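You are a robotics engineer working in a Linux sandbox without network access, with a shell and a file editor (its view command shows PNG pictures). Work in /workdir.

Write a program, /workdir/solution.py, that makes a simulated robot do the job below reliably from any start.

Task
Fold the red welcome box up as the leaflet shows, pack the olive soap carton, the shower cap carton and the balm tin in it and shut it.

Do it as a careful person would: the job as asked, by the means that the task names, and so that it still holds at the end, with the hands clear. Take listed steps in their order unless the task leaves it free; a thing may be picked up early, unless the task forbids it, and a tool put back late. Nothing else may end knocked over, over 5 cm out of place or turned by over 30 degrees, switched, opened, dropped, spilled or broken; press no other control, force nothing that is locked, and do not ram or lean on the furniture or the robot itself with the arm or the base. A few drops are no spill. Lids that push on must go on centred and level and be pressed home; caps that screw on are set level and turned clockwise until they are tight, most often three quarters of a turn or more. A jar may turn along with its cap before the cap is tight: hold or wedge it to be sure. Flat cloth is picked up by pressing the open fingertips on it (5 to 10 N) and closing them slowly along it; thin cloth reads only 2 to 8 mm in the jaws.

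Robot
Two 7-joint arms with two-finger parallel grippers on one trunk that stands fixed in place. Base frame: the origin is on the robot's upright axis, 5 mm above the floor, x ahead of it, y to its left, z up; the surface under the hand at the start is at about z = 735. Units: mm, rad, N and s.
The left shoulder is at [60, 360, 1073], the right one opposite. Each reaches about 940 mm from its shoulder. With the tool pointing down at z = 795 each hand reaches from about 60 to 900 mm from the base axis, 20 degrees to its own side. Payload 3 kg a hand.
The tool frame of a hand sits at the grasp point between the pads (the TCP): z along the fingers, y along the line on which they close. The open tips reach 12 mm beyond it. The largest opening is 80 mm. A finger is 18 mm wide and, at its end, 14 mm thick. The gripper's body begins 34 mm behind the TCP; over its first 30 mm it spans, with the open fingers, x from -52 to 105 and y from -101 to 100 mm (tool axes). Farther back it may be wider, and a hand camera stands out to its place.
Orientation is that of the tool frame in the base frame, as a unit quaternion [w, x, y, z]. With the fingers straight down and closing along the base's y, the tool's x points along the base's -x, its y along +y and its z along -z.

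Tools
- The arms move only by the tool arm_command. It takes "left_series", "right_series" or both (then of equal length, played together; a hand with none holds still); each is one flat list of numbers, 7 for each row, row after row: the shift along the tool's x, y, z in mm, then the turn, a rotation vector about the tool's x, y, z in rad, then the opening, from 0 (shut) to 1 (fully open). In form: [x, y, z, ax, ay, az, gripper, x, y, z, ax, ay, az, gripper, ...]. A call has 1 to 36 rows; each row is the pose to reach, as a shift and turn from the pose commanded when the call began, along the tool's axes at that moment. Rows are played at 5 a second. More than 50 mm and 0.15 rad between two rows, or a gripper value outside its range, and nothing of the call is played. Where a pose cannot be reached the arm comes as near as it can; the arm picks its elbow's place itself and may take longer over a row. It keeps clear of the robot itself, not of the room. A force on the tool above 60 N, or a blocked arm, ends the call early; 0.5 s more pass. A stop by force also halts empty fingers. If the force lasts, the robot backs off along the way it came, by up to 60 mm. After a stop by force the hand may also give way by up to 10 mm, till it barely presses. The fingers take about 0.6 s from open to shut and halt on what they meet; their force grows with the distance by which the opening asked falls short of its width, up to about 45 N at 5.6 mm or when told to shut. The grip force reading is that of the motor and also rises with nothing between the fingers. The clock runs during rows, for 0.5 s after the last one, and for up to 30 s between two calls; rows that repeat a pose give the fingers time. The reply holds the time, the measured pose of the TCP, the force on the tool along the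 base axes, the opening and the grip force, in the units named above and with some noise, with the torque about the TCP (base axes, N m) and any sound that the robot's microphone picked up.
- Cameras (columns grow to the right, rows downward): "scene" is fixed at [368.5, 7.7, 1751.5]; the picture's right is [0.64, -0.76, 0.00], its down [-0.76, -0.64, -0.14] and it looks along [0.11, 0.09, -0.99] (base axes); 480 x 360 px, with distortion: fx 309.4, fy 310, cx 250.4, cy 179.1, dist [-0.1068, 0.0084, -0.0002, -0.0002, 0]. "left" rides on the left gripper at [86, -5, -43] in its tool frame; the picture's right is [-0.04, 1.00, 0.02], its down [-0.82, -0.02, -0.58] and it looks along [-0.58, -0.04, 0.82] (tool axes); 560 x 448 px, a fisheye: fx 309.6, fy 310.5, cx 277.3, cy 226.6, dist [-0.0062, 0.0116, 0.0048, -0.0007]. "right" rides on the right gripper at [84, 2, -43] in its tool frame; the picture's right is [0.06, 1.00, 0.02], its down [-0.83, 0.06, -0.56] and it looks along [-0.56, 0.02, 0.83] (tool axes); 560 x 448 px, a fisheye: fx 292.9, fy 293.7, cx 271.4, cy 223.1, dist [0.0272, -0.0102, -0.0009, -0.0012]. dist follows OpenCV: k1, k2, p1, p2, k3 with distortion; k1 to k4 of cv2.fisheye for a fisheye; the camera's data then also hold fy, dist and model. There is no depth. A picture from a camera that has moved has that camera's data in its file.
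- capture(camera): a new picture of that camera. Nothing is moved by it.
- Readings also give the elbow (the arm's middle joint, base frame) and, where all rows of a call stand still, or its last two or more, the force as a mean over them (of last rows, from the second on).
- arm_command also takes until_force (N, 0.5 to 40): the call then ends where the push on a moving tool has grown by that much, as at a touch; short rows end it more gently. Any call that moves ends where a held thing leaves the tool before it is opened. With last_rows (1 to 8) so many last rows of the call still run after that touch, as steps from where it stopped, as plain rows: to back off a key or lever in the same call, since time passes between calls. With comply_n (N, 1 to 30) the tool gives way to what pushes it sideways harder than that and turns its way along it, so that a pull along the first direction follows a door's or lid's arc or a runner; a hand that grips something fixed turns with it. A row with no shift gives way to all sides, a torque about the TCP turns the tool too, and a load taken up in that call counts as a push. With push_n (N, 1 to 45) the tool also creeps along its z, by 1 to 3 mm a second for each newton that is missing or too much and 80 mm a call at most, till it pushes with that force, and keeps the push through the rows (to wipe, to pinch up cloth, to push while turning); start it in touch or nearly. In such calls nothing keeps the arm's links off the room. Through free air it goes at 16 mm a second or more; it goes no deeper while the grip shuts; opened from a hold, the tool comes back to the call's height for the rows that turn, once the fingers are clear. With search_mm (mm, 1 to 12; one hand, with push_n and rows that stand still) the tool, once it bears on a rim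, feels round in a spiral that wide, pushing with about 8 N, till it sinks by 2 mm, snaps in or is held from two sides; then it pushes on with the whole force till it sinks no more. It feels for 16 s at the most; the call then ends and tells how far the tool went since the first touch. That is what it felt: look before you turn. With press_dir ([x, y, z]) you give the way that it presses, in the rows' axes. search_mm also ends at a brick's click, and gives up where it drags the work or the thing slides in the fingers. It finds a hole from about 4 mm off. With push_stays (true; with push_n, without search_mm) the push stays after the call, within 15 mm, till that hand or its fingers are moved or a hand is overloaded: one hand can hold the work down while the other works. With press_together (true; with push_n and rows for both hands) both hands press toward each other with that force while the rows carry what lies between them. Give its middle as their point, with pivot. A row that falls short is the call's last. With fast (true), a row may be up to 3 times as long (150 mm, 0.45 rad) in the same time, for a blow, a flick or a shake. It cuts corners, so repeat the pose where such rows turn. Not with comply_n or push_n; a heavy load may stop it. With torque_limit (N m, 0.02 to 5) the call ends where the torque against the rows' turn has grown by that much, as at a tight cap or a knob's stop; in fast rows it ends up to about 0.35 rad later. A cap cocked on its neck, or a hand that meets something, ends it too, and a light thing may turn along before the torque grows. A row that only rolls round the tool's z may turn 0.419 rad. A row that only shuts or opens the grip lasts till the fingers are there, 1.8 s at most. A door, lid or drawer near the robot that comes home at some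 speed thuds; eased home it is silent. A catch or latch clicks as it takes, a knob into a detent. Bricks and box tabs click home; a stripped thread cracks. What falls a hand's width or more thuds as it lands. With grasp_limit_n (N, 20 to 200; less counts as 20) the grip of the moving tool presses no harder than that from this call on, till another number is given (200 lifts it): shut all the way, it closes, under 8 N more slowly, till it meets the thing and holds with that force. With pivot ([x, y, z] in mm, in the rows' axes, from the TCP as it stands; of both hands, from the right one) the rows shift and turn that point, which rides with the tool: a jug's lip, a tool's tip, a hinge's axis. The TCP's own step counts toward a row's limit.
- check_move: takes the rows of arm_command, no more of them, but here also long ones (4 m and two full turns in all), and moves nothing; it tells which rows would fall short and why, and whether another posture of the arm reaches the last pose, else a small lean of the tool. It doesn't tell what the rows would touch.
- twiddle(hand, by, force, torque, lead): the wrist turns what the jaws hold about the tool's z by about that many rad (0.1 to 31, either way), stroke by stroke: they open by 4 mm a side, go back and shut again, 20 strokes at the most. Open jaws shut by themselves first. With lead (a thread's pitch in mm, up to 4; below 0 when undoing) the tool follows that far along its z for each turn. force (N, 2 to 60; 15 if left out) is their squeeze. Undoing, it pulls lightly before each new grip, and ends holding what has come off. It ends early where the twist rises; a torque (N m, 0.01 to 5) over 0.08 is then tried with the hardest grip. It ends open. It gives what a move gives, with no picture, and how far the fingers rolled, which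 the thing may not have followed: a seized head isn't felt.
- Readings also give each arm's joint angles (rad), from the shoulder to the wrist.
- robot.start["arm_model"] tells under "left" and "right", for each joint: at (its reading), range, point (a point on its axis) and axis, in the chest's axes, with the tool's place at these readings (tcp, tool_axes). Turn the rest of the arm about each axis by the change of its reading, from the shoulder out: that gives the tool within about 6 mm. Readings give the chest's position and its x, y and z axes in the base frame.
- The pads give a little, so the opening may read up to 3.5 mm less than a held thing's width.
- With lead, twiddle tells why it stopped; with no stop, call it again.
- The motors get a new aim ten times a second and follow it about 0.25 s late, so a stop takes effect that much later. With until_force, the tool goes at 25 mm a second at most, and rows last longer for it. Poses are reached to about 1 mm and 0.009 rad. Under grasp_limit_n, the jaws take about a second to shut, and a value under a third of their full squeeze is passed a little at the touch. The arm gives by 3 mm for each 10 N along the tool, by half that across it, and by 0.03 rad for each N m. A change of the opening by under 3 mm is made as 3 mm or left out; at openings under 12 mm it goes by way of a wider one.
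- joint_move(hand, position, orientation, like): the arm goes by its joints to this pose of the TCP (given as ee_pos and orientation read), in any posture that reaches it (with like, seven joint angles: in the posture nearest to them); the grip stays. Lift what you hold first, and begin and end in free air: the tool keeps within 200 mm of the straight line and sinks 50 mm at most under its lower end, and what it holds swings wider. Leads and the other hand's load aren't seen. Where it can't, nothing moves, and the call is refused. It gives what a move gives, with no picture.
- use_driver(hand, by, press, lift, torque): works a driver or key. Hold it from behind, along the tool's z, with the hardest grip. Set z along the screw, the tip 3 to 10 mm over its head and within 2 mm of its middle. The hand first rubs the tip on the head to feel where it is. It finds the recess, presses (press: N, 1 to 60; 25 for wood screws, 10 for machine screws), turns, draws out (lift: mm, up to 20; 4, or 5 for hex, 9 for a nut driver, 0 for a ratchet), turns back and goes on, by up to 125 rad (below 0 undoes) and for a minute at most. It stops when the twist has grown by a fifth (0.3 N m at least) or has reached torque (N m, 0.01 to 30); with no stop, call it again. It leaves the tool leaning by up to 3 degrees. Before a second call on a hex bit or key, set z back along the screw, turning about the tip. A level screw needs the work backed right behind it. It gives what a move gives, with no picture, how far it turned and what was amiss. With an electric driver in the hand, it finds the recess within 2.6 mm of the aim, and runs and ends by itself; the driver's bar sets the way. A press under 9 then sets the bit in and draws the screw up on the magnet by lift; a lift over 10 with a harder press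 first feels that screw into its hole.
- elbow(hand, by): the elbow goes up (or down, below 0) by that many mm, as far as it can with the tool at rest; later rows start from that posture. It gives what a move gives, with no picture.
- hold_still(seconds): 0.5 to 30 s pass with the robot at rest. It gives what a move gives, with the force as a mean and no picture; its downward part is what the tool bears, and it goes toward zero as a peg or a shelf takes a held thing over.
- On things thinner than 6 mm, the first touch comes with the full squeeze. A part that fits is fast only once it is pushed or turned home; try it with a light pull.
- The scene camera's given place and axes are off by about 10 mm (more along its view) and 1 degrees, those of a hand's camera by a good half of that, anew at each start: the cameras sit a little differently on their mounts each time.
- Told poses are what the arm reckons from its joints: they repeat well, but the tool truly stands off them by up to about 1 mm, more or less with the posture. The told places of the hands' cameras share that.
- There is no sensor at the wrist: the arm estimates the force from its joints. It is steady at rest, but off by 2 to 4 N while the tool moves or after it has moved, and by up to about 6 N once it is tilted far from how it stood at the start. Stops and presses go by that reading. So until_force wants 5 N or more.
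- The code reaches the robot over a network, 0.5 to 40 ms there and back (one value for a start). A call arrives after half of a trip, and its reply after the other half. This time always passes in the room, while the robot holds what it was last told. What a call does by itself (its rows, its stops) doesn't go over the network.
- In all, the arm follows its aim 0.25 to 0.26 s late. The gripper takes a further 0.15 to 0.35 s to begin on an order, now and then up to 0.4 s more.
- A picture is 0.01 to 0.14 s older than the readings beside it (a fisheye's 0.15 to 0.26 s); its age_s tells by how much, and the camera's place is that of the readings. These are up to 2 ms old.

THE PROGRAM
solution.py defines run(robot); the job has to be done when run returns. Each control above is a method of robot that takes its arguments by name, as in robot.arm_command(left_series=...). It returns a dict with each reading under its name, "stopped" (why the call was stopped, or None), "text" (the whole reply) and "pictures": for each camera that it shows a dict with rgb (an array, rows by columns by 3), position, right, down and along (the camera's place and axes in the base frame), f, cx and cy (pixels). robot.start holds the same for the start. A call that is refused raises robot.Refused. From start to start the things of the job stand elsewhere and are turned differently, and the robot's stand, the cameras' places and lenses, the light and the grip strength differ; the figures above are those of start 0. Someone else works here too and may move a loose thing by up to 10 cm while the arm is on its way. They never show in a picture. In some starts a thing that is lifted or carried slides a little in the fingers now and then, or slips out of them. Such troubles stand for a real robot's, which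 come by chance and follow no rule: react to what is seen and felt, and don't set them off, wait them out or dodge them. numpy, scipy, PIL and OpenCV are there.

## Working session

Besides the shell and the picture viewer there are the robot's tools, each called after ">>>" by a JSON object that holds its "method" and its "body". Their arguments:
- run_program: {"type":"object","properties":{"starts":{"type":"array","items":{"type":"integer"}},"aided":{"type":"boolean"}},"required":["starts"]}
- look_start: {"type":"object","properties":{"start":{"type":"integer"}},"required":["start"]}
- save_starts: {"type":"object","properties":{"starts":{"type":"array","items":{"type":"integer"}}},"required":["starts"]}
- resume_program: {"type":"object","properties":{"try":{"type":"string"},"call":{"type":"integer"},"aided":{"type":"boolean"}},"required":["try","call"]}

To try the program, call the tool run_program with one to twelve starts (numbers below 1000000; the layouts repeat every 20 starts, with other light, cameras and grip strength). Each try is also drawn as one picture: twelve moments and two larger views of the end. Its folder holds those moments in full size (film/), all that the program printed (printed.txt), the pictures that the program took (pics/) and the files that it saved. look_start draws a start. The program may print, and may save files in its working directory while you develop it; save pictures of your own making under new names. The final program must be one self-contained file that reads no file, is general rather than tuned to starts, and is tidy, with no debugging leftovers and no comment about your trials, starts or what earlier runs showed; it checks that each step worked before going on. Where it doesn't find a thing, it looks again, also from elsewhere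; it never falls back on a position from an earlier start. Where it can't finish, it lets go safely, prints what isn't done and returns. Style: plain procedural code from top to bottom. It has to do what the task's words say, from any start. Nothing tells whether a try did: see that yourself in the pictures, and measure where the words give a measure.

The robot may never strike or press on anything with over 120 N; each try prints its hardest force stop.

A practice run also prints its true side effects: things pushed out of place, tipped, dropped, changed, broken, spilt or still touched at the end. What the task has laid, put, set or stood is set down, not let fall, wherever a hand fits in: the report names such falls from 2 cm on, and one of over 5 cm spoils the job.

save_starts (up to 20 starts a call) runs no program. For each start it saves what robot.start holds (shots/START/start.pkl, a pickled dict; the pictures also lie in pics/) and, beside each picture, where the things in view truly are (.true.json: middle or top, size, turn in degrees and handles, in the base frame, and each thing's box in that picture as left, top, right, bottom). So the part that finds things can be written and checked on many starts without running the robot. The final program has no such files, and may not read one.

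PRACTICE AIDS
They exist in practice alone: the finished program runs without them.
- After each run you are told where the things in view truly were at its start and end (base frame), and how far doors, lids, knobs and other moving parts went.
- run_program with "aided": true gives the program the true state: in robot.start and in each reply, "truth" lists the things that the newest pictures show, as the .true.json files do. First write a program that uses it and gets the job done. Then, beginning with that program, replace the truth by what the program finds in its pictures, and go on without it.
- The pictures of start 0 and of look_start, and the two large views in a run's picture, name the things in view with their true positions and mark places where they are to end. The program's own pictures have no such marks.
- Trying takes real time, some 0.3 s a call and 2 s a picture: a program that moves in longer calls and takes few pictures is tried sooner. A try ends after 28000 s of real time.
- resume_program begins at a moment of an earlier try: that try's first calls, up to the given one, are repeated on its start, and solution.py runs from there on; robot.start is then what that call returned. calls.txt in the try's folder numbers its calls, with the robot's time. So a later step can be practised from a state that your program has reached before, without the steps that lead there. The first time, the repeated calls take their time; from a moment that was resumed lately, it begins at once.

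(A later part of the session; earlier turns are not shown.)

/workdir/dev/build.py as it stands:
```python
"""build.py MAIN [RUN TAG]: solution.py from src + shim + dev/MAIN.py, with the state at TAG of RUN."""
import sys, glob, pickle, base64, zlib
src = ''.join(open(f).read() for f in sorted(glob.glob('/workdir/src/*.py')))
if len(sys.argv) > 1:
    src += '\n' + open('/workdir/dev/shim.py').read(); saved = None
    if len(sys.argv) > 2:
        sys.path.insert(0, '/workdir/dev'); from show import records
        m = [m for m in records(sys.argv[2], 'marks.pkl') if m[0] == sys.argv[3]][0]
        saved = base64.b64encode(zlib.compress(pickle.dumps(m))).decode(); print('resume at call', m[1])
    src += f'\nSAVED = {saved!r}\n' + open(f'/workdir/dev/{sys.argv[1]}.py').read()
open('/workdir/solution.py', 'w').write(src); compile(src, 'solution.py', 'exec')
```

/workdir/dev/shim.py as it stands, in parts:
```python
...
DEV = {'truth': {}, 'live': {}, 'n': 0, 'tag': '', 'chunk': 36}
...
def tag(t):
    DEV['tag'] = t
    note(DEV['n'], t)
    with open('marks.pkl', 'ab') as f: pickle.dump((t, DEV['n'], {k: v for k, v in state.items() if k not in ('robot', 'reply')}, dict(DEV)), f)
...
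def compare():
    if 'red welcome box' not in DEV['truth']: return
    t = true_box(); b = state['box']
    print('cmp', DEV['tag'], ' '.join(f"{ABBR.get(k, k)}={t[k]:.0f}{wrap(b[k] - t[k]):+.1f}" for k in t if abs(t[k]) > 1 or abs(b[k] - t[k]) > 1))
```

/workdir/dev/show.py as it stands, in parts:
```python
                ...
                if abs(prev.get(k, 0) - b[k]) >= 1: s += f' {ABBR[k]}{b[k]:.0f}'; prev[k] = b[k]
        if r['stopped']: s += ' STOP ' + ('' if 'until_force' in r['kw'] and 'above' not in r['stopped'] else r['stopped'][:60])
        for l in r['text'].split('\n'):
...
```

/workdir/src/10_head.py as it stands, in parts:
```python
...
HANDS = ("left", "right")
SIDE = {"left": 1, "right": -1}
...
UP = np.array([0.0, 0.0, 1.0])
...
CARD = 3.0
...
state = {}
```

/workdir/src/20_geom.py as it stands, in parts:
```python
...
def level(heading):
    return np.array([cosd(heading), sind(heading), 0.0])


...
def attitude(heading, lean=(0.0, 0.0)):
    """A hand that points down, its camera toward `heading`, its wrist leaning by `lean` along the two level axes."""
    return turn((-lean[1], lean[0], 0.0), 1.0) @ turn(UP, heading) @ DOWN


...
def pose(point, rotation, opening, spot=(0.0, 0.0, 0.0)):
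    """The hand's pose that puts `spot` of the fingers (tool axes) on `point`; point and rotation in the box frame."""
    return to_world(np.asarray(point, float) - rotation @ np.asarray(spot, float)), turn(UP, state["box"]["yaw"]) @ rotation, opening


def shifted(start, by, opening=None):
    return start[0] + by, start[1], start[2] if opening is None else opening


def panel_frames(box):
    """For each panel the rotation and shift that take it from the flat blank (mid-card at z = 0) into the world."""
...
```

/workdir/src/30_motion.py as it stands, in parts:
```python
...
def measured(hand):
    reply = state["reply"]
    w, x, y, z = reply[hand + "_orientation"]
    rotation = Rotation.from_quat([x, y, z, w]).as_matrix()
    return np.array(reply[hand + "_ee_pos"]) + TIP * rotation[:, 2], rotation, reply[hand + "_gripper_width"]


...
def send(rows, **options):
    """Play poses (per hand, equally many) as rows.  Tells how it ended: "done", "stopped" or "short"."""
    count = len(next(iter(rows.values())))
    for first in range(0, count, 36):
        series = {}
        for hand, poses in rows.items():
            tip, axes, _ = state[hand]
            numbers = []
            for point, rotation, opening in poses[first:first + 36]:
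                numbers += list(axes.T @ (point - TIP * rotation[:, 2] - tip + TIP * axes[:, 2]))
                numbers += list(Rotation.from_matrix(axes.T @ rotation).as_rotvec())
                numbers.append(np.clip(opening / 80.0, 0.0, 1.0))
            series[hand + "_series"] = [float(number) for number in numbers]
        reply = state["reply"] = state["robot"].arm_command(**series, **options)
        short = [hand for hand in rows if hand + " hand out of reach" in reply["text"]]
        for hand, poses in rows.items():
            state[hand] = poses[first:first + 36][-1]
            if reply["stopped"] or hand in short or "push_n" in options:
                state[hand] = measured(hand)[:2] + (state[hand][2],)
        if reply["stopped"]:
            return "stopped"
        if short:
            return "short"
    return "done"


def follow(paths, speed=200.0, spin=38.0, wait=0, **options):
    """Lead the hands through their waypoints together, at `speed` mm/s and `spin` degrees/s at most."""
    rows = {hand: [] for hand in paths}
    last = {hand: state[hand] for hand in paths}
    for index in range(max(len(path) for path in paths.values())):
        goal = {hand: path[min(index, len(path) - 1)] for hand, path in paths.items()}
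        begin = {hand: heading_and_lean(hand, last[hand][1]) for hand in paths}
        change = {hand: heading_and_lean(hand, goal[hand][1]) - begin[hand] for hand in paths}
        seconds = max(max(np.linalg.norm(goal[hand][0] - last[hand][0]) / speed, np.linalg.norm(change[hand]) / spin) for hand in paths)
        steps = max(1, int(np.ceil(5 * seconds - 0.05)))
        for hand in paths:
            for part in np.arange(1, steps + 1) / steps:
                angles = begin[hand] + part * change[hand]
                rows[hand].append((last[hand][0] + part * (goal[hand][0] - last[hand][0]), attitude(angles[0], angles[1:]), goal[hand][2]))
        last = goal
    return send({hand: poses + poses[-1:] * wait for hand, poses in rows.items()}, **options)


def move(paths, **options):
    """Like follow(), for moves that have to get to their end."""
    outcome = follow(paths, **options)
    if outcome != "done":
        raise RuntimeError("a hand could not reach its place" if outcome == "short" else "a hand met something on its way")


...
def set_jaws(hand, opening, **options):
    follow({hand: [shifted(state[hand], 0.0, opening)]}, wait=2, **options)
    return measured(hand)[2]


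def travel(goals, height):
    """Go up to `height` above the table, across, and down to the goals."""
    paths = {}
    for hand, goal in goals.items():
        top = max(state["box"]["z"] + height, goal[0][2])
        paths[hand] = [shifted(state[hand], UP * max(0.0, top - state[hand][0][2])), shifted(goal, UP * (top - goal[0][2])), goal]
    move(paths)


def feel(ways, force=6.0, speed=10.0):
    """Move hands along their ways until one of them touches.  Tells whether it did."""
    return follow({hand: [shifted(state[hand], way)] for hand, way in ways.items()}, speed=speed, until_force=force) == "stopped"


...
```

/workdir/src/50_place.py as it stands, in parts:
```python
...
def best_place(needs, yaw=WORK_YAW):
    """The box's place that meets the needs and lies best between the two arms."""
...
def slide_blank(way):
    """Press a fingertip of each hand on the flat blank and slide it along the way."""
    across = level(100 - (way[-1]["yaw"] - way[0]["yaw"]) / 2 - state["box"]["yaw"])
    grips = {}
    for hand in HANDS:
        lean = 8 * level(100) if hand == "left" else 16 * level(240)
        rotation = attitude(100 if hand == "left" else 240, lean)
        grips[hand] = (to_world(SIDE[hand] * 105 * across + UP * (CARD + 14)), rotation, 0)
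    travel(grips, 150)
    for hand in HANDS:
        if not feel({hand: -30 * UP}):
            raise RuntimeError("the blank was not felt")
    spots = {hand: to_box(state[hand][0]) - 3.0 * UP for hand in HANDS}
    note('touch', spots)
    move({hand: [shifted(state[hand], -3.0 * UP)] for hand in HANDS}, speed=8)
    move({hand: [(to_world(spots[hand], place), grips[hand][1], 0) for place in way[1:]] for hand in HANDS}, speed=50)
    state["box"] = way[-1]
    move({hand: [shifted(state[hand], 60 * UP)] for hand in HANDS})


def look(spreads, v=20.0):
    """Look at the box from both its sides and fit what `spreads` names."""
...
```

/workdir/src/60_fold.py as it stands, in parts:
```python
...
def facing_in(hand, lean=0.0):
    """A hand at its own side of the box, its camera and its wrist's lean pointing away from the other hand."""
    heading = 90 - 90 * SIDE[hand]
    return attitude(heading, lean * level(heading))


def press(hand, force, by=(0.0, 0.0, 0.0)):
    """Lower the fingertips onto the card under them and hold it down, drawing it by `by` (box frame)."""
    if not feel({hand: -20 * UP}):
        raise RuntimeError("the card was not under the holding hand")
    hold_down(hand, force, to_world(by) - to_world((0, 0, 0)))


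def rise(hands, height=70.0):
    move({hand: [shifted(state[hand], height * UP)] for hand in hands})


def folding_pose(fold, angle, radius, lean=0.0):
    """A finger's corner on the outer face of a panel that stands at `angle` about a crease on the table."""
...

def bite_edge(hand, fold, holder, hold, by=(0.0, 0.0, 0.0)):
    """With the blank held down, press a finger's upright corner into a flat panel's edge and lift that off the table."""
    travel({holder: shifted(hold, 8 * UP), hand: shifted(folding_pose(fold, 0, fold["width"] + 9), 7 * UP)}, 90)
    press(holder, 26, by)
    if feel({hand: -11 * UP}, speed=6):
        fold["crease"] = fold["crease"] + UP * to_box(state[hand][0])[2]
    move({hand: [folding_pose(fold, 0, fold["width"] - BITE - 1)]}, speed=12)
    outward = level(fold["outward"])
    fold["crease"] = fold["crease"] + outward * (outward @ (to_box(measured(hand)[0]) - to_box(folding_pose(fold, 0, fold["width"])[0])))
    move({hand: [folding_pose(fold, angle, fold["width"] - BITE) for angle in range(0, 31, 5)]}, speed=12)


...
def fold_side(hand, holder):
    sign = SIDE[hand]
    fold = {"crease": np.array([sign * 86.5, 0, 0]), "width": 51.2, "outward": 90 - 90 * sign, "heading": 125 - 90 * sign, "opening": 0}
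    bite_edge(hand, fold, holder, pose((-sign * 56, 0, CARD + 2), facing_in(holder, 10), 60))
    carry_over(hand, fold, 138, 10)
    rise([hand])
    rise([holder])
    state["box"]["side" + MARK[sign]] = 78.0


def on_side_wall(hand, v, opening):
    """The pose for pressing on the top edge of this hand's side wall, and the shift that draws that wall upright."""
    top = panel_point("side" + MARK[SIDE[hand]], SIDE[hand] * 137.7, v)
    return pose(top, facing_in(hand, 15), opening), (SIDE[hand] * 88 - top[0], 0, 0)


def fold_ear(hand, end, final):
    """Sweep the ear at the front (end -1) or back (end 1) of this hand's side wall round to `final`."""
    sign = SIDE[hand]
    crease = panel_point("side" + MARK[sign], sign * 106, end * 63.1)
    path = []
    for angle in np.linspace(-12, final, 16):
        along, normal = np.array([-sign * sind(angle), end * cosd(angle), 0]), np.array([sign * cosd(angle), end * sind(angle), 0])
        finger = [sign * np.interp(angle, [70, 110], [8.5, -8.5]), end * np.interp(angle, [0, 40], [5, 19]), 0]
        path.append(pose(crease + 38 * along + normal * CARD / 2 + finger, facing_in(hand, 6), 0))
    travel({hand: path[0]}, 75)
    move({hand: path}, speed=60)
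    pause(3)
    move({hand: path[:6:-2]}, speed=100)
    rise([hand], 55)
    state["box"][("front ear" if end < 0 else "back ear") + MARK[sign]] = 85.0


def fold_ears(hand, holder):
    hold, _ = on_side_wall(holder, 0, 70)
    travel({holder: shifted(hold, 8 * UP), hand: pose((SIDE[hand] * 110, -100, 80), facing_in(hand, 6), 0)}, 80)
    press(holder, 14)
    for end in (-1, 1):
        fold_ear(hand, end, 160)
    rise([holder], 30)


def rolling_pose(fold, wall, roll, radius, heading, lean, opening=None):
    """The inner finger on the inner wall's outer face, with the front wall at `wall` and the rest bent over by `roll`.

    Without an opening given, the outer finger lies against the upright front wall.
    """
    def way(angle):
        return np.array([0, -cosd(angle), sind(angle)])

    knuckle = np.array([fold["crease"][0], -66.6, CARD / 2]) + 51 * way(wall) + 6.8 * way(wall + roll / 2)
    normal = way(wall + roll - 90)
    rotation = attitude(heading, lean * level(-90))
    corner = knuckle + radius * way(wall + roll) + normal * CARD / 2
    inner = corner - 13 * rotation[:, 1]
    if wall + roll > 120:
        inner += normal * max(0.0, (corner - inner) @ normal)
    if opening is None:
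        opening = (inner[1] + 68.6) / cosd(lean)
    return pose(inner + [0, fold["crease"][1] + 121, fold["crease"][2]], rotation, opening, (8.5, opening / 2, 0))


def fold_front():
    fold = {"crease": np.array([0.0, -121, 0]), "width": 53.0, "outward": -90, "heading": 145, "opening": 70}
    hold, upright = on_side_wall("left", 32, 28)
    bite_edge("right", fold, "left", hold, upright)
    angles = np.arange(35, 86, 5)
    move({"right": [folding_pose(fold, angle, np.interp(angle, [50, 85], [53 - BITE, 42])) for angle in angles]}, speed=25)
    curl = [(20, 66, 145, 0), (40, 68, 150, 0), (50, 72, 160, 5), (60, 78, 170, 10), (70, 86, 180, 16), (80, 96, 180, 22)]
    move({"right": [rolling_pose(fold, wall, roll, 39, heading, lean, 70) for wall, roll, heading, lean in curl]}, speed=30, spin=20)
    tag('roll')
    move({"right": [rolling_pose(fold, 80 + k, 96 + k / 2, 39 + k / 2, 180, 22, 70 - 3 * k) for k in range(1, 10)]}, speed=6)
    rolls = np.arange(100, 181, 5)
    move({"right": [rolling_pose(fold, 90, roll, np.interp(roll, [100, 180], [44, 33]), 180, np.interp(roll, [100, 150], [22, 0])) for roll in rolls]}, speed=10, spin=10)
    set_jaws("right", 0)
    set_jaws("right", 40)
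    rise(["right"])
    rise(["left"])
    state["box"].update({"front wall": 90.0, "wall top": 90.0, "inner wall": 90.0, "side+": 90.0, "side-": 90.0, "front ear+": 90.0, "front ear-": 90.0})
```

```bash
cd /workdir && python3 - <<'EOF'
s=open('src/30_motion.py').read()
a=s.index('        short = [hand'); b=s.index('def follow')
s=s[:a]+'''        short = [hand for hand in rows if hand + " hand out of reach" in reply["text"]]
        for hand, poses in rows.items():
            begin, end = state[hand], poses[first:first + 36][-1]
            if hand in short or "now the measured one" in reply["text"]:
                state[hand] = measured(hand)[:2] + (end[2],)
            elif reply["stopped"]:
                state[hand] = nearest_on_path([begin] + poses[first:first + 36], measured(hand)[0])
            else:
                state[hand] = end
        if reply["stopped"]:
            return "stopped"
        if short:
            return "short"
    return "done"


def nearest_on_path(poses, point):
    feet = []
    for begin, end in zip(poses, poses[1:]):
        way = end[0] - begin[0]
        feet.append((begin[0] + way * np.clip((point - begin[0]) @ way / max(way @ way, 1e-9), 0, 1), end[1], end[2]))
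    return min(feet, key=lambda foot: np.linalg.norm(foot[0] - point))


'''+s[b:]
a=s.index('def travel'); b=s.index('def feel')
s=s[:a]+'''def settle(hands):
    """For hands at rest in free air: bring the pose that is kept for them into line with their readings."""
    for hand in hands:
        error = measured(hand)[0] - state[hand][0]
        state[hand] = shifted(state[hand], error * (1.0 if np.linalg.norm(error) > 2.5 else 0.3))


def rise(hands, height=70.0):
    move({hand: [shifted(state[hand], (height - 5) * UP), shifted(state[hand], height * UP)] for hand in hands}, speed=150, wait=1)
    settle(hands)


def travel(goals, height):
    """Go up to `height` above the table, across, and down to the goals, the last bit slowly and by feel."""
    across, down = {}, {}
    for hand, goal in goals.items():
        top = max(state["box"]["z"] + height, goal[0][2])
        across[hand] = [shifted(state[hand], UP * max(0.0, top - state[hand][0][2])), shifted(goal, UP * (top - goal[0][2]))]
        if top > goal[0][2]:
            across[hand].append(shifted(goal, UP * min(20.0, top - goal[0][2])))
            down[hand] = [goal]
    move(across, wait=1)
    settle(goals)
    if down:
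        move(down, speed=25, until_force=15)


'''+s[b:]
open('src/30_motion.py','w').write(s)
s=open('src/60_fold.py').read()
s=s.replace('''def rise(hands, height=70.0):
    move({hand: [shifted(state[hand], height * UP)] for hand in hands})


''','')
s=s.replace('rise([holder], 30)','rise([holder], 45)').replace('    rise([holder])\n','    rise([holder], 90)\n')
open('src/60_fold.py','w').write(s)
s=open('src/50_place.py').read()
s=s.replace('move({hand: [shifted(state[hand], 60 * UP)] for hand in HANDS})','rise(HANDS)')
open('src/50_place.py','w').write(s)
s=open('dev/show.py').read()
s=s.replace("'above' not in","'passed' not in")
open('dev/show.py','w').write(s)
EOF
python3 dev/build.py m2 020 sides
```

```text
resume at call 58
```

>>> {"method": "resume_program", "body": {"try": "020_start18", "call": 58, "aided": true}}

```text
start 18: the program crashed; ended at 167 s after 44 calls; force stops 0; side effects: welcome box right front ear is still touched; welcome box left side is still touched; picture: runs/022_start18/film.png
truly, at the start (base frame, mm): red welcome box middle [567.0, 247.0, 741.0], turned 164.0 degrees; olive soap carton middle [529.0, -200.0, 753.0], turned 131.0 degrees; red welcome box inside top [567.0, 245.0, 742.0], turned 164.0 degrees; shower cap carton middle [634.0, -197.0, 752.0], turned -31.0 degrees; balm tin middle [459.0, -164.0, 751.0], turned 43.0 degrees; red welcome box front wall middle [593.0, 336.0, 741.0], turned to -0.0 degrees (shut 90.0, open 0.0); red welcome box wall top middle [601.0, 363.0, 741.0], turned to -0.0 degrees (shut 90.0, open 0.0); red welcome box right side middle [460.0, 278.0, 741.0], turned to -0.0 degrees (shut 90.0, open 0.0); red welcome box right front ear middle [485.0, 367.0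, 741.0], turned to -0.0 degrees (shut 90.0, open 0.0); red welcome box inner wall middle [609.0, 391.0, 741.0], turned to -0.0 degrees (shut 90.0, open 0.0); toiletries tray middle [549.0, -189.0, 745.0], turned 72.0 degrees; red welcome box back wall middle [542.0, 158.0, 741.0], turned to -0.0 degrees (shut 90.0, open 0.0); fire extinguisher middle [804.0, -422.0, 908.0], turned -177.0 degrees; red welcome box right back ear middle [434.0, 190.0, 741.0], turned to 0.0 degrees (shut 90.0, open 0.0); red welcome box left side middle [675.0, 216.0, 741.0], turned to -0.0 degrees (shut 90.0, open 0.0); red welcome box left front ear middle [701.0, 305.0, 741.0], turned to -0.0 degrees (shut 90.0, open 0.0)
truly, at the end (base frame, mm): red welcome box middle [545.0, 73.0, 741.0], turned 56.0 degrees; olive soap carton middle [529.0, -200.0, 753.0], turned 131.0 degrees; red welcome box inside top [543.0, 74.0, 742.0], turned 56.0 degrees; shower cap carton middle [634.0, -197.0, 752.0], turned -31.0 degrees; balm tin middle [459.0, -164.0, 751.0], turned 43.0 degrees; red welcome box left side middle [492.0, -5.0, 765.0], turned to 73.2 degrees (shut 90.0, open 0.0); red welcome box right front ear middle [675.0, 99.0, 765.0], turned to -1.2 degrees (shut 90.0, open 0.0); red welcome box left front ear middle [568.0, -57.0, 765.0], turned to -1.3 degrees (shut 90.0, open 0.0); red welcome box left back ear middle [416.0, 46.0, 765.0], turned to -1.3 degrees (shut 90.0, open 0.0); red welcome box right side middle [598.0, 151.0, 765.0], turned to 71.6 degrees (shut 90.0, open 0.0); red welcome box front wall middle [621.0, 21.0, 741.0], turned to 0.5 degrees (shut 90.0, open 0.0); red welcome box wall top middle [645.0, 5.0, 741.0], turned to 0.0 degrees (shut 90.0,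 open 0.0); red welcome box inner wall middle [668.0, -11.0, 741.0], turned to 0.0 degrees (shut 90.0, open 0.0); red welcome box back wall middle [468.0, 125.0, 741.0], turned to -0.0 degrees (shut 90.0, open 0.0); red welcome box left lid wing middle [337.0, 92.0, 741.0], turned to 0.0 degrees (shut 90.0, open 0.0); toiletries tray middle [549.0, -189.0, 745.0], turned 72.0 degrees
truly, parts that move: red welcome box front wall turns from 90 (shut) to 0 (open) degrees: -0 at the start, -0 to 0.5 on the way, 0.5 at the end; red welcome box wall top turns from 90 (shut) to 0 (open) degrees: -0 at the start, -0 to -0 on the way, 0 at the end; red welcome box right side turns from 90 (shut) to 0 (open) degrees: -0 at the start, -0 to 135.5 on the way, 71.6 at the end; red welcome box right front ear turns from 90 (shut) to 0 (open) degrees: -0 at the start, -2.3 to -0 on the way, -1.2 at the end; red welcome box inner wall turns from 90 (shut) to 0 (open) degrees: -0 at the start, -0 to -0 on the way, 0 at the end; red welcome box back wall turns from 90 (shut) to 0 (open) degrees: -0 at the start, -0 to -0 on the way, -0 at the end; red welcome box right back ear turns from 90 (shut) to 0 (open) degrees: 0 at the start, -2.3 to 0 on the way, -1.2 at the end; red welcome box left side turns from 90 (shut) to 0 (open) degrees: -0 at the start, -0 to 135.2 on the way, 73.2 at the end
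0.8313817330210773
cmp sides x=541+1.3 y=69-0.3 z=739-0.7 yaw=56+0.1 S+=80+1.0 S-=80+2.2 FE+=-1+1.2 FE-=-1+1.3 BE+=-1+1.2 BE-=-1+1.3
Traceback (most recent call last):
  File "solution.py", line 795, in run
    fold_ears('left', 'right')
    ~~~~~~~~~^^^^^^^^^^^^^^^^^
  File "solution.py", line 673, in fold_ears
    fold_ear(hand, end, 160)
    ~~~~~~~~^^^^^^^^^^^^^^^^
  File "solution.py", line 660, in fold_ear
    travel({hand: path[0]}, 75)
    ~~~~~~^^^^^^^^^^^^^^^^^^^^^
  File "solution.py", line 252, in travel
    move(down, speed=25, until_force=15)
    ~~~~^^^^^^^^^^^^^^^^^^^^^^^^^^^^^^^^
  File "solution.py", line 216, in move
    raise RuntimeError("a hand could not reach its place" if outcome == "short" else "a hand met something on its way")
RuntimeError: a hand met something on its way
```

```bash
cd /workdir; python3 dev/show.py 022 75-999
```

```text
== sides
75 t116 L(56.0,0.0,32.4)F(-0,0,-0)w59.5 R(-161.3,5.9,26.7)F(-0,0,1)w0.0 box(-1,1,0,0) S+80 FE+-1 BE+-1
76 t117 L(55.8,0.1,32.6)F(-1,0,-0) R(-161.1,6.0,26.8)F(-1,0,1)
77 t118 L(56.3,-0.6,12.4)F(1,2,1) R(-161.2,6.0,6.9)F(0,-1,1)
78 t120 L(56.7,-0.1,5.9)F(-0,1,1) box(0,2,0,0) STOP 
79 t122 L(56.6,-1.7,5.3)F(-4,5,25) box(0,0,0,0)
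80 t124 L(56.7,-1.8,5.2)F(-1,3,28)
81 t126 l(56.6,-1.8,5.2)F(-1,2,25) R(-161.9,6.2,1.7)F(-0,-0,1) STOP 
82 t127 l(57.8,-2.2,5.3)F(1,2,24) R(-149.9,5.5,1.5)F(-11,-1,4) box(1,-1,0,0)
83 t129 l(58.4,-2.3,5.2)F(2,4,26) R(-147.4,5.5,13.4)F(-10,-2,-2) box(2,-1,0,0) S-14
84 t131 l(58.6,-2.5,5.2)F(3,4,26) R(-143.4,5.4,23.9)F(-9,-1,1) S-27
85 t133 l(58.8,-2.7,5.2)F(3,3,26) R(-109.1,5.8,38.5)F(-4,-0,3) S-78
86 t135 l(58.7,-2.7,5.2)F(3,3,26) R(-81.5,5.9,27.4)F(-2,-0,4) S-124
87 t136 l(58.7,-2.7,5.2)F(3,3,26) R(-76.1,5.8,23.2)F(-3,1,6) S-135 FE--1 BE--1
88 t147 l(58.6,-2.9,5.2)F(2,2,26) r(-76.1,5.5,23.1)F(-3,0,5)
89 t149 l(58.5,-2.9,5.2)F(2,2,26) R(-113.6,4.5,28.3)F(-1,1,0) S-80
90 t151 l(58.5,-3.0,5.2)F(2,2,26) R(-114.0,5.2,98.2)F(-0,0,-1)
91 t152 L(55.8,1.0,82.7)F(0,1,-0) box(0,0,0,0)
92 t155 L(149.5,20.1,169.3)F(-1,0,-0)w79.5 R(-149.8,19.8,169.2)F(-0,-1,-0)w80.0
93 t156
== ears
96 t158 L(109.8,-100.4,80.0)F(0,1,1)w0.0 R(-93.7,-0.8,78.9)F(-0,0,0)w70.0 box(0,1,0,0)
97 t159 R(-93.8,-0.3,59.3)F(-1,0,0)
98 t161 R(-93.0,-0.4,53.4)F(0,0,1) STOP 
99 t163 R(-92.4,-0.8,53.2)F(-2,1,15) box(1,1,0,0) S-79
100 t164 R(-93.3,-0.7,53.0)F(-2,-0,14) S-78
101 t166 L(109.7,-106.5,48.6)F(5,2,13) r(-93.6,-0.3,52.8)F(-3,-0,13) box(2,0,-1,0) S+75 S-76
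102 t167 L(113.1,-107.5,48.1)F(1,-0,6) r(-93.6,-0.3,52.1)F(-3,1,13) box(4,0,-1,0) S+72 S-73 STOP 
```

```bash
cd /workdir && python3 - <<'EOF'
s=open('src/60_fold.py').read()
s=s.replace('np.linspace(-12, final, 16)','np.linspace(0, final, 15)').replace("travel({hand: path[0]}, 75)","travel({hand: pose(crease + [sign * 32, end * 42, 0], facing_in(hand, 6), 0)}, 75)")
s=s.replace("hold, _ = on_side_wall","hold, upright = on_side_wall").replace("press(holder, 14)","press(holder, 16, upright)").replace("SIDE[hand] * 110, -100, 80","SIDE[hand] * 122, -105, 80")
open('src/60_fold.py','w').write(s)
EOF
cat > dev/m2.py <<'EOF'
def run(robot):
    begin(robot)
    go = lambda t: STAGES.index(t) >= STAGES.index(first) and not tag(t)
    STAGES = ['sides', 'ears', 'front', 'back']; first = DEV['tag']
    if go('sides'):
        fold_side('left', 'right')
        fold_side('right', 'left')
        print(look({'side+': 10, 'side-': 10})); compare()
    if go('ears'):
        DEV['chunk'] = 8
        fold_ears('left', 'right')
        fold_ears('right', 'left'); DEV['chunk'] = 36
        print(look({'side+': 10, 'side-': 10})); compare()
    if go('front'):
        DEV['chunk'] = 6
        fold_front(); DEV['chunk'] = 36
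        print(look({'side+': 10, 'side-': 10})); compare()
    tag('back')
EOF
python3 dev/build.py m2 022 ears
```

```text
resume at call 95
```

>>> {"method": "resume_program", "body": {"try": "022_start18", "call": 95, "aided": true}}

```text
start 18: the program crashed; ended at 202 s after 23 calls; force stops 0; side effects: none; picture: runs/023_start18/film.png
truly, at the start (base frame, mm): red welcome box middle [567.0, 247.0, 741.0], turned 164.0 degrees; olive soap carton middle [529.0, -200.0, 753.0], turned 131.0 degrees; red welcome box inside top [567.0, 245.0, 742.0], turned 164.0 degrees; shower cap carton middle [634.0, -197.0, 752.0], turned -31.0 degrees; balm tin middle [459.0, -164.0, 751.0], turned 43.0 degrees; red welcome box front wall middle [593.0, 336.0, 741.0], turned to -0.0 degrees (shut 90.0, open 0.0); red welcome box wall top middle [601.0, 363.0, 741.0], turned to -0.0 degrees (shut 90.0, open 0.0); red welcome box right side middle [460.0, 278.0, 741.0], turned to -0.0 degrees (shut 90.0, open 0.0); red welcome box right front ear middle [485.0, 367.0, 741.0], turned to -0.0 degrees (shut 90.0, open 0.0); red welcome box inner wall middle [609.0, 391.0, 741.0], turned to -0.0 degrees (shut 90.0, open 0.0); toiletries tray middle [549.0, -189.0, 745.0], turned 72.0 degrees; red welcome box back wall middle [542.0, 158.0, 741.0], turned to -0.0 degrees (shut 90.0, open 0.0); fire extinguisher middle [804.0, -422.0, 908.0], turned -177.0 degrees; red welcome box right back ear middle [434.0, 190.0, 741.0], turned to 0.0 degrees (shut 90.0, open 0.0); red welcome box left side middle [675.0, 216.0, 741.0], turned to -0.0 degrees (shut 90.0, open 0.0); red welcome box left front ear middle [701.0, 305.0, 741.0], turned to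 -0.0 degrees (shut 90.0, open 0.0)
truly, at the end (base frame, mm): red welcome box middle [520.0, 54.0, 741.0], turned 63.0 degrees; olive soap carton middle [529.0, -200.0, 753.0], turned 131.0 degrees; red welcome box inside top [519.0, 55.0, 742.0], turned 63.0 degrees; shower cap carton middle [634.0, -197.0, 752.0], turned -31.0 degrees; balm tin middle [459.0, -164.0, 751.0], turned 43.0 degrees; red welcome box right side middle [562.0, 135.0, 766.0], turned to 80.2 degrees (shut 90.0, open 0.0); red welcome box left front ear middle [560.0, -69.0, 766.0], turned to -4.3 degrees (shut 90.0, open 0.0); red welcome box right front ear middle [637.0, 83.0, 768.0], turned to 21.8 degrees (shut 90.0, open 0.0); red welcome box right back ear middle [481.0, 177.0, 766.0], turned to -1.2 degrees (shut 90.0, open 0.0); red welcome box left side middle [479.0, -24.0, 766.0], turned to 85.7 degrees (shut 90.0, open 0.0); toiletries tray middle [549.0, -189.0, 745.0], turned 72.0 degrees; red welcome box front wall middle [602.0, 11.0, 741.0], turned to -0.0 degrees (shut 90.0, open 0.0); red welcome box wall top middle [628.0, -2.0, 741.0], turned to 1.2 degrees (shut 90.0, open 0.0); red welcome box inner wall middle [653.0, -15.0, 741.0], turned to 0.4 degrees (shut 90.0, open 0.0); red welcome box back wall middle [438.0, 97.0, 741.0], turned to 0.0 degrees (shut 90.0, open 0.0); red welcome box left back ear middle [397.0, 16.0, 766.0], turned to -4.6 degrees (shut 90.0, open 0.0)
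truly, parts that move: red welcome box front wall turns from 90 (shut) to 0 (open) degrees: -0 at the start, -0 to -0 on the way, -0 at the end; red welcome box wall top turns from 90 (shut) to 0 (open) degrees: -0 at the start, -0 to 1.3 on the way, 1.2 at the end; red welcome box right side turns from 90 (shut) to 0 (open) degrees: -0 at the start, -0 to 135.5 on the way, 80.2 at the end; red welcome box right front ear turns from 90 (shut) to 0 (open) degrees: -0 at the start, -2.3 to 45.1 on the way, 21.8 at the end; red welcome box inner wall turns from 90 (shut) to 0 (open) degrees: -0 at the start, -0 to 0.4 on the way, 0.4 at the end; red welcome box back wall turns from 90 (shut) to 0 (open) degrees: -0 at the start, -0 to 0.1 on the way, 0 at the end; red welcome box right back ear turns from 90 (shut) to 0 (open) degrees: 0 at the start, -2.3 to 0 on the way, -1.2 at the end; red welcome box left side turns from 90 (shut) to 0 (open) degrees: -0 at the start, -0 to 143.8 on the way, 85.7 at the end
Traceback (most recent call last):
  File "solution.py", line 799, in run
    fold_ears('right', 'left'); DEV['chunk'] = 36
    ~~~~~~~~~^^^^^^^^^^^^^^^^^
  File "solution.py", line 671, in fold_ears
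    press(holder, 16, upright)
    ~~~~~^^^^^^^^^^^^^^^^^^^^^
  File "solution.py", line 601, in press
    raise RuntimeError("the card was not under the holding hand")
RuntimeError: the card was not under the holding hand
```

```bash
cd /workdir; python3 dev/show.py 023
```

```text
== ears
96 t158 L(121.7,-105.0,79.7)F(0,0,1)w0.0 R(-93.5,-1.1,79.1)F(0,0,2)w70.0 box(0,1,0,0) S+80 S-80 FE+-1 FE--1 BE--1
97 t159 R(-93.5,-0.2,59.9)F(-1,1,1)
98 t161 R(-92.6,-0.7,53.8)F(1,0,1) STOP 
99 t163 R(-86.7,-0.8,53.8)F(-3,-0,17) box(1,1,0,0) S-85
100 t165 R(-87.2,-0.8,53.8)F(-3,1,17)
101 t166 L(121.1,-104.8,41.5)F(2,1,0) r(-87.2,-0.8,53.8)F(-2,1,16)
102 t167 L(121.0,-104.2,20.1)F(-1,-1,1) r(-87.2,-0.8,53.8)F(-3,1,17) BE+-1
103 t170 L(63.0,-98.0,21.5)F(0,0,3) r(-86.7,-0.3,38.6)F(4,-1,12) box(-37,6,5,0) S+85 S-137 FE+13
104 t172 L(66.2,-46.6,21.0)F(0,-2,2) r(-88.2,1.6,36.2)F(-3,5,14) box(-35,21,17,0) S+93 S-140 FE+45 FE--5 BE--5 WT1
105 t176 r(-87.9,1.5,35.6)F(-1,5,12) S-141 FE--9 BE--9
106 t177 L(50.3,-82.5,20.9)F(2,2,-0) r(-88.8,-0.2,35.0)F(-1,2,12) box(-42,10,8,0) S-142 FE+32 FE--11 BE--11
107 t179 L(50.6,-82.2,76.4)F(-0,1,1) r(-88.5,-0.0,34.9)F(0,2,12) S+80 FE+22 FE--12 BE--12
108 t182 L(121.2,105.3,40.2)F(-0,1,1) r(-87.9,-0.2,34.8)F(0,3,9) box(-41,10,8,0) FE--14 BE--15
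109 t184 L(119.9,105.0,20.6)F(2,-0,-1) r(-87.9,-0.2,34.8)F(1,3,8) S-143
110 t187 L(63.6,97.2,20.9)F(-0,0,0) r(-87.9,-0.3,34.8)F(0,3,8) BE--16
111 t189 L(67.1,47.2,20.3)F(-1,-1,2) r(-88.0,-1.2,34.9)F(-1,1,9) box(-45,4,2,0) FE--16
112 t192 r(-87.9,-1.2,34.8)F(-1,0,9)
113 t194 L(50.8,82.7,20.3)F(-0,1,2) r(-88.0,0.2,34.7)F(-2,2,9) box(-43,9,7,0) S+86
114 t195 L(51.5,82.7,76.0)F(-1,-0,1) r(-87.9,-0.1,34.6)F(-1,2,9) S+80 BE--17
115 t196 R(-89.1,-0.0,76.2)F(-0,-0,-2) box(-25,10,6,0) S-86 FE--4 BE--5
116 t198 L(94.8,-0.4,79.6)F(0,0,-0)w70.0 R(-122.0,-105.2,79.9)F(-1,-0,1)w0.0
117 t199 L(94.6,-0.3,60.0)F(0,1,1)
118 t202 L(94.6,0.2,39.7)F(-0,0,2)
```

```bash
cd /workdir && python3 - <<'EOF'
s=open('src/60_fold.py').read()
a=s.index('def on_side_wall'); b=s.index('def fold_ear(')
s=s[:a]+s[b:]
a=s.index('def fold_ears'); b=s.index('def rolling_pose')
s=s[:a]+'''def fold_ears(hand, holder):
    travel({holder: pose((SIDE[holder] * 55, 185, CARD + 10), facing_in(holder, 10), 70),
            hand: pose((SIDE[hand] * 122, -105, 80), facing_in(hand, 6), 0)}, 80)
    press(holder, 24)
    for end in (-1, 1):
        fold_ear(hand, end, 160)
    rise([holder], 90)


def on_side_wall(box, v, height, lean, opening):
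    """The left hand astride the side wall next to it, its wrist leaning toward the lid by `lean`."""
    rotation, shift = panel_frames(box)["base"]
    return rotation @ [86.5, v, height - CARD / 2] + shift, rotation @ attitude(90, lean * level(90)), opening


def grip_side_wall(grip):
    ready = on_side_wall(state["box"], *grip, 44)
    travel({"left": shifted(ready, -30 * ready[1][:, 2])}, 120)
    move({"left": [ready]}, speed=25, until_force=15)
    if not 0.5 < set_jaws("left", 0) < 6:
        raise RuntimeError("the side wall is not in the jaws")
    state["box"]["side+"] = 90.0


def carry(grip, goal, **options):
    """Slide, turn or tip the box to the goal by the side wall that the left hand holds."""
    box = state["box"]
    places = [dict(box, **{key: box[key] + part * (goal[key] - box[key]) for key in ("x", "y", "yaw", "tipped")}) for part in np.linspace(0, 1, 13)[1:]]
    move({"left": [on_side_wall(place, *grip, 0) for place in places]}, speed=60, spin=20)
    state["box"] = places[-1]


'''+s[b:]
a=s.index('def bite_edge'); b=s.index('    if feel({hand: -11')
s=s[:a]+'''def before_edge(fold):
    return shifted(folding_pose(fold, 0, fold["width"] + 9), 7 * UP)


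def bite_edge(hand, fold):
    """Press a finger's upright corner into a flat panel's edge and lift that off the table."""
'''+s[b:]
s=s.replace('''    bite_edge(hand, fold, holder, pose((-sign * 56, 0, CARD + 2), facing_in(holder, 10), 60))
''','''    travel({holder: pose((-sign * 56, 0, CARD + 10), facing_in(holder, 10), 60), hand: before_edge(fold)}, 90)
    press(holder, 26)
    bite_edge(hand, fold)
''')
s=s.replace('''    fold = {"crease": np.array([0.0, -121, 0]), "width": 53.0, "outward": -90, "heading": 145, "opening": 70}
    hold, upright = on_side_wall("left", 32, 28)
    bite_edge("right", fold, "left", hold, upright)
''','''    fold = {"crease": np.array([20.0, -121, 0]), "width": 53.0, "outward": -90, "heading": 145, "opening": 70}
    grip = (34, 26, 20)
    travel({"right": pose((-160, -140, 150), attitude(180), 70)}, 150)
    grip_side_wall(grip)
    carry(grip, best_place([(u, v, 25, 0) for u, v in ((-90, -176), (90, -176), (-45, -265), (-95, -70), (190, 60))] + [(0, 55, 0, 70)], 25))
    travel({"right": before_edge(fold)}, 90)
    bite_edge("right", fold)
''')
s=s.replace('''    rolls = np.arange(100''','''    set_jaws("left", 30)
    move({"left": [shifted(state["left"], -130 * state["left"][1][:, 2])]})
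    rolls = np.arange(100''').replace('''    rise(["left"])
    state["box"].update''','''    state["box"].update''')
open('src/60_fold.py','w').write(s)
EOF
python3 dev/build.py m2 022 ears
```

```text
resume at call 95
```

>>> {"method": "resume_program", "body": {"try": "022_start18", "call": 95, "aided": true}}

```text
start 18: the program crashed; ended at 195 s after 21 calls; force stops 0; side effects: none; picture: runs/024_start18/film.png
truly, at the start (base frame, mm): red welcome box middle [567.0, 247.0, 741.0], turned 164.0 degrees; olive soap carton middle [529.0, -200.0, 753.0], turned 131.0 degrees; red welcome box inside top [567.0, 245.0, 742.0], turned 164.0 degrees; shower cap carton middle [634.0, -197.0, 752.0], turned -31.0 degrees; balm tin middle [459.0, -164.0, 751.0], turned 43.0 degrees; red welcome box front wall middle [593.0, 336.0, 741.0], turned to -0.0 degrees (shut 90.0, open 0.0); red welcome box wall top middle [601.0, 363.0, 741.0], turned to -0.0 degrees (shut 90.0, open 0.0); red welcome box right side middle [460.0, 278.0, 741.0], turned to -0.0 degrees (shut 90.0, open 0.0); red welcome box right front ear middle [485.0, 367.0, 741.0], turned to -0.0 degrees (shut 90.0, open 0.0); red welcome box inner wall middle [609.0, 391.0, 741.0], turned to -0.0 degrees (shut 90.0, open 0.0); toiletries tray middle [549.0, -189.0, 745.0], turned 72.0 degrees; red welcome box back wall middle [542.0, 158.0, 741.0], turned to -0.0 degrees (shut 90.0, open 0.0); fire extinguisher middle [804.0, -422.0, 908.0], turned -177.0 degrees; red welcome box right back ear middle [434.0, 190.0, 741.0], turned to 0.0 degrees (shut 90.0, open 0.0); red welcome box left side middle [675.0, 216.0, 741.0], turned to -0.0 degrees (shut 90.0, open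 0.0); red welcome box left front ear middle [701.0, 305.0, 741.0], turned to -0.0 degrees (shut 90.0, open 0.0)
truly, at the end (base frame, mm): red welcome box middle [509.0, 23.0, 743.0], turned 36.0 degrees; olive soap carton middle [509.0, -239.0, 753.0], turned 126.0 degrees; red welcome box inside top [508.0, 25.0, 745.0], turned 36.0 degrees; shower cap carton middle [614.0, -244.0, 752.0], turned -36.0 degrees; balm tin middle [442.0, -197.0, 751.0], turned 38.0 degrees; red welcome box left lid wing middle [320.0, 110.0, 741.0], turned to 0.6 degrees (shut 90.0, open 0.0); red welcome box right back ear middle [521.0, 145.0, 767.0], turned to 17.5 degrees (shut 90.0, open 0.0); red welcome box lid middle [403.0, 167.0, 741.0], turned to 0.8 degrees (shut 90.0, open 0.0); red welcome box left back ear middle [380.0, 43.0, 766.0], turned to -1.3 degrees (shut 90.0, open 0.0); red welcome box back wall middle [454.0, 97.0, 741.0], turned to 0.8 degrees (shut 90.0, open 0.0); red welcome box right lid wing middle [482.0, 230.0, 741.0], turned to 0.0 degrees (shut 90.0, open 0.0); red welcome box lid flap middle [354.0, 234.0, 741.0], turned to 0.0 degrees (shut 90.0, open 0.0); red welcome box right side middle [582.0, 78.0, 769.0], turned to 80.5 degrees (shut 90.0, open 0.0); red welcome box left side middle [435.0, -30.0, 768.0], turned to 79.7 degrees (shut 90.0, open 0.0); red welcome box right front ear middle [611.0, -1.0, 774.0], turned to 52.5 degrees (shut 90.0, open 0.0); red welcome box front wall middle [564.0, -51.0, 743.0], turned to -5.4 degrees (shut 90.0, open 0.0)
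truly, parts that move: red welcome box front wall turns from 90 (shut) to 0 (open) degrees: -0 at the start, -21.8 to -0 on the way, -5.4 at the end; red welcome box wall top turns from 90 (shut) to 0 (open) degrees: -0 at the start, -0 to 8.5 on the way, 1.2 at the end; red welcome box right side turns from 90 (shut) to 0 (open) degrees: -0 at the start, -0 to 101.4 on the way, 80.5 at the end; red welcome box right front ear turns from 90 (shut) to 0 (open) degrees: -0 at the start, -1.2 to 68.3 on the way, 52.5 at the end; red welcome box inner wall turns from 90 (shut) to 0 (open) degrees: -0 at the start, -0 to 7.3 on the way, 1.3 at the end; red welcome box back wall turns from 90 (shut) to 0 (open) degrees: -0 at the start, -3.1 to 2.5 on the way, 0.8 at the end; red welcome box right back ear turns from 90 (shut) to 0 (open) degrees: 0 at the start, -1.4 to 34.9 on the way, 17.5 at the end; red welcome box left side turns from 90 (shut) to 0 (open) degrees: -0 at the start, -0 to 80 on the way, 79.7 at the end
Traceback (most recent call last):
  File "solution.py", line 824, in run
    fold_ears('left', 'right')
    ~~~~~~~~~^^^^^^^^^^^^^^^^^
  File "solution.py", line 672, in fold_ears
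    rise([holder], 90)
    ~~~~^^^^^^^^^^^^^^
  File "solution.py", line 236, in rise
    move({hand: [shifted(state[hand], (height - 5) * UP), shifted(state[hand], height * UP)] for hand in hands}, speed=150, wait=1)
    ~~~~^^^^^^^^^^^^^^^^^^^^^^^^^^^^^^^^^^^^^^^^^^^^^^^^^^^^^^^^^^^^^^^^^^^^^^^^^^^^^^^^^^^^^^^^^^^^^^^^^^^^^^^^^^^^^^^^^^^^^^^^^^^
  File "solution.py", line 216, in move
    raise RuntimeError("a hand could not reach its place" if outcome == "short" else "a hand met something on its way")
RuntimeError: a hand could not reach its place
```

```bash
cd /workdir; python3 dev/show.py 024
```

```text
== ears
96 t158 L(121.4,-105.3,79.8)F(-0,0,1)w0.0 R(-54.2,185.0,55.7)F(-1,0,0)w70.0 box(0,1,0,0) S+80 FE+-1 BE--1
97 t159 L(121.7,-105.1,79.9)F(0,0,1) R(-54.4,184.2,32.0)F(-1,1,0)
98 t160 R(-55.1,184.4,12.8)F(-0,-0,0)
99 t162 R(-53.9,183.8,5.6)F(0,1,1) box(0,2,0,0) STOP 
100 t164 R(-53.1,184.1,4.1)F(-6,1,24) box(1,2,0,0) LID-2
101 t165 R(-53.0,184.1,4.1)F(-3,0,25)
102 t167 L(121.2,-105.2,40.5)F(1,1,1) r(-53.1,184.1,4.1)F(-3,0,24)
103 t168 L(121.5,-105.1,21.7)F(-0,1,2) r(-53.1,184.1,4.1)F(-3,0,25)
104 t170 L(64.0,-101.5,25.1)F(4,-10,4) r(-53.2,185.2,4.3)F(-3,2,24) box(-1,2,-1,3) S+101 FE+46 FW-10 WT3 IW2 BW2 LID-1
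105 t172 L(73.6,-58.1,32.9)F(17,-29,12) r(-57.2,194.1,4.5)F(-13,18,23)w68.7 box(5,29,6,7) FE+64 FW-22 WT6 IW5 LID2
106 t176 l(74.9,-56.1,31.8)F(19,-24,11) r(-57.0,193.9,4.2)F(-13,18,22)w68.5 box(6,30,6,6) S+99 FE+68 WT8 IW7 LID1
107 t177 L(50.6,-83.4,22.2)F(1,-0,2) r(-54.2,188.0,4.7)F(-5,8,23)w69.5 box(-11,16,-3,2) S+94 FE+67 FW-6 WT3 IW2 BW0
108 t179 L(51.2,-83.2,75.0)F(0,-0,2) r(-53.5,186.9,4.3)F(-4,5,25) box(-10,16,-3,6) S+81 FE+57 WT1 BW2 LID2
109 t182 L(121.7,105.3,40.7)F(1,-0,0) r(-53.5,186.9,4.3)F(-4,5,25) box(-11,15,-2,2) S+66 S-80 FE+53 BE+-1 BW-0 LID0
110 t183 L(121.8,105.1,20.3)F(-0,-1,1) r(-53.4,186.8,4.3)F(-4,5,24)
111 t186 L(66.3,97.1,21.7)F(7,2,4) r(-53.7,185.2,4.2)F(-5,2,24) box(-24,9,-8,1) S+97 BE+35 FW-7 BW-3 LID2
112 t188 L(67.2,46.6,20.3)F(-1,1,0) r(-53.6,183.4,4.4)F(-4,-1,24) box(-56,2,-21,1) S+81 BE+19 FW-5 BW-0 LID0
113 t191 r(-53.5,183.4,4.4)F(-4,-1,24)
114 t192 L(51.4,82.5,20.3)F(0,-1,-0) r(-53.5,183.6,4.3)F(-4,-1,23) S+89 BE+31
115 t194 L(50.9,83.1,75.5)F(0,1,0) r(-53.4,183.6,4.4)F(-4,-1,24) S+81 BE+18
116 t195 R(-55.3,184.5,19.4)F(1,0,-0) box(-56,3,-20,1) BW1 | right hand SHORT: row 2 (row 2: the arm would meet the other arm; short by 31.0 mm and 0.0 rad)
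```

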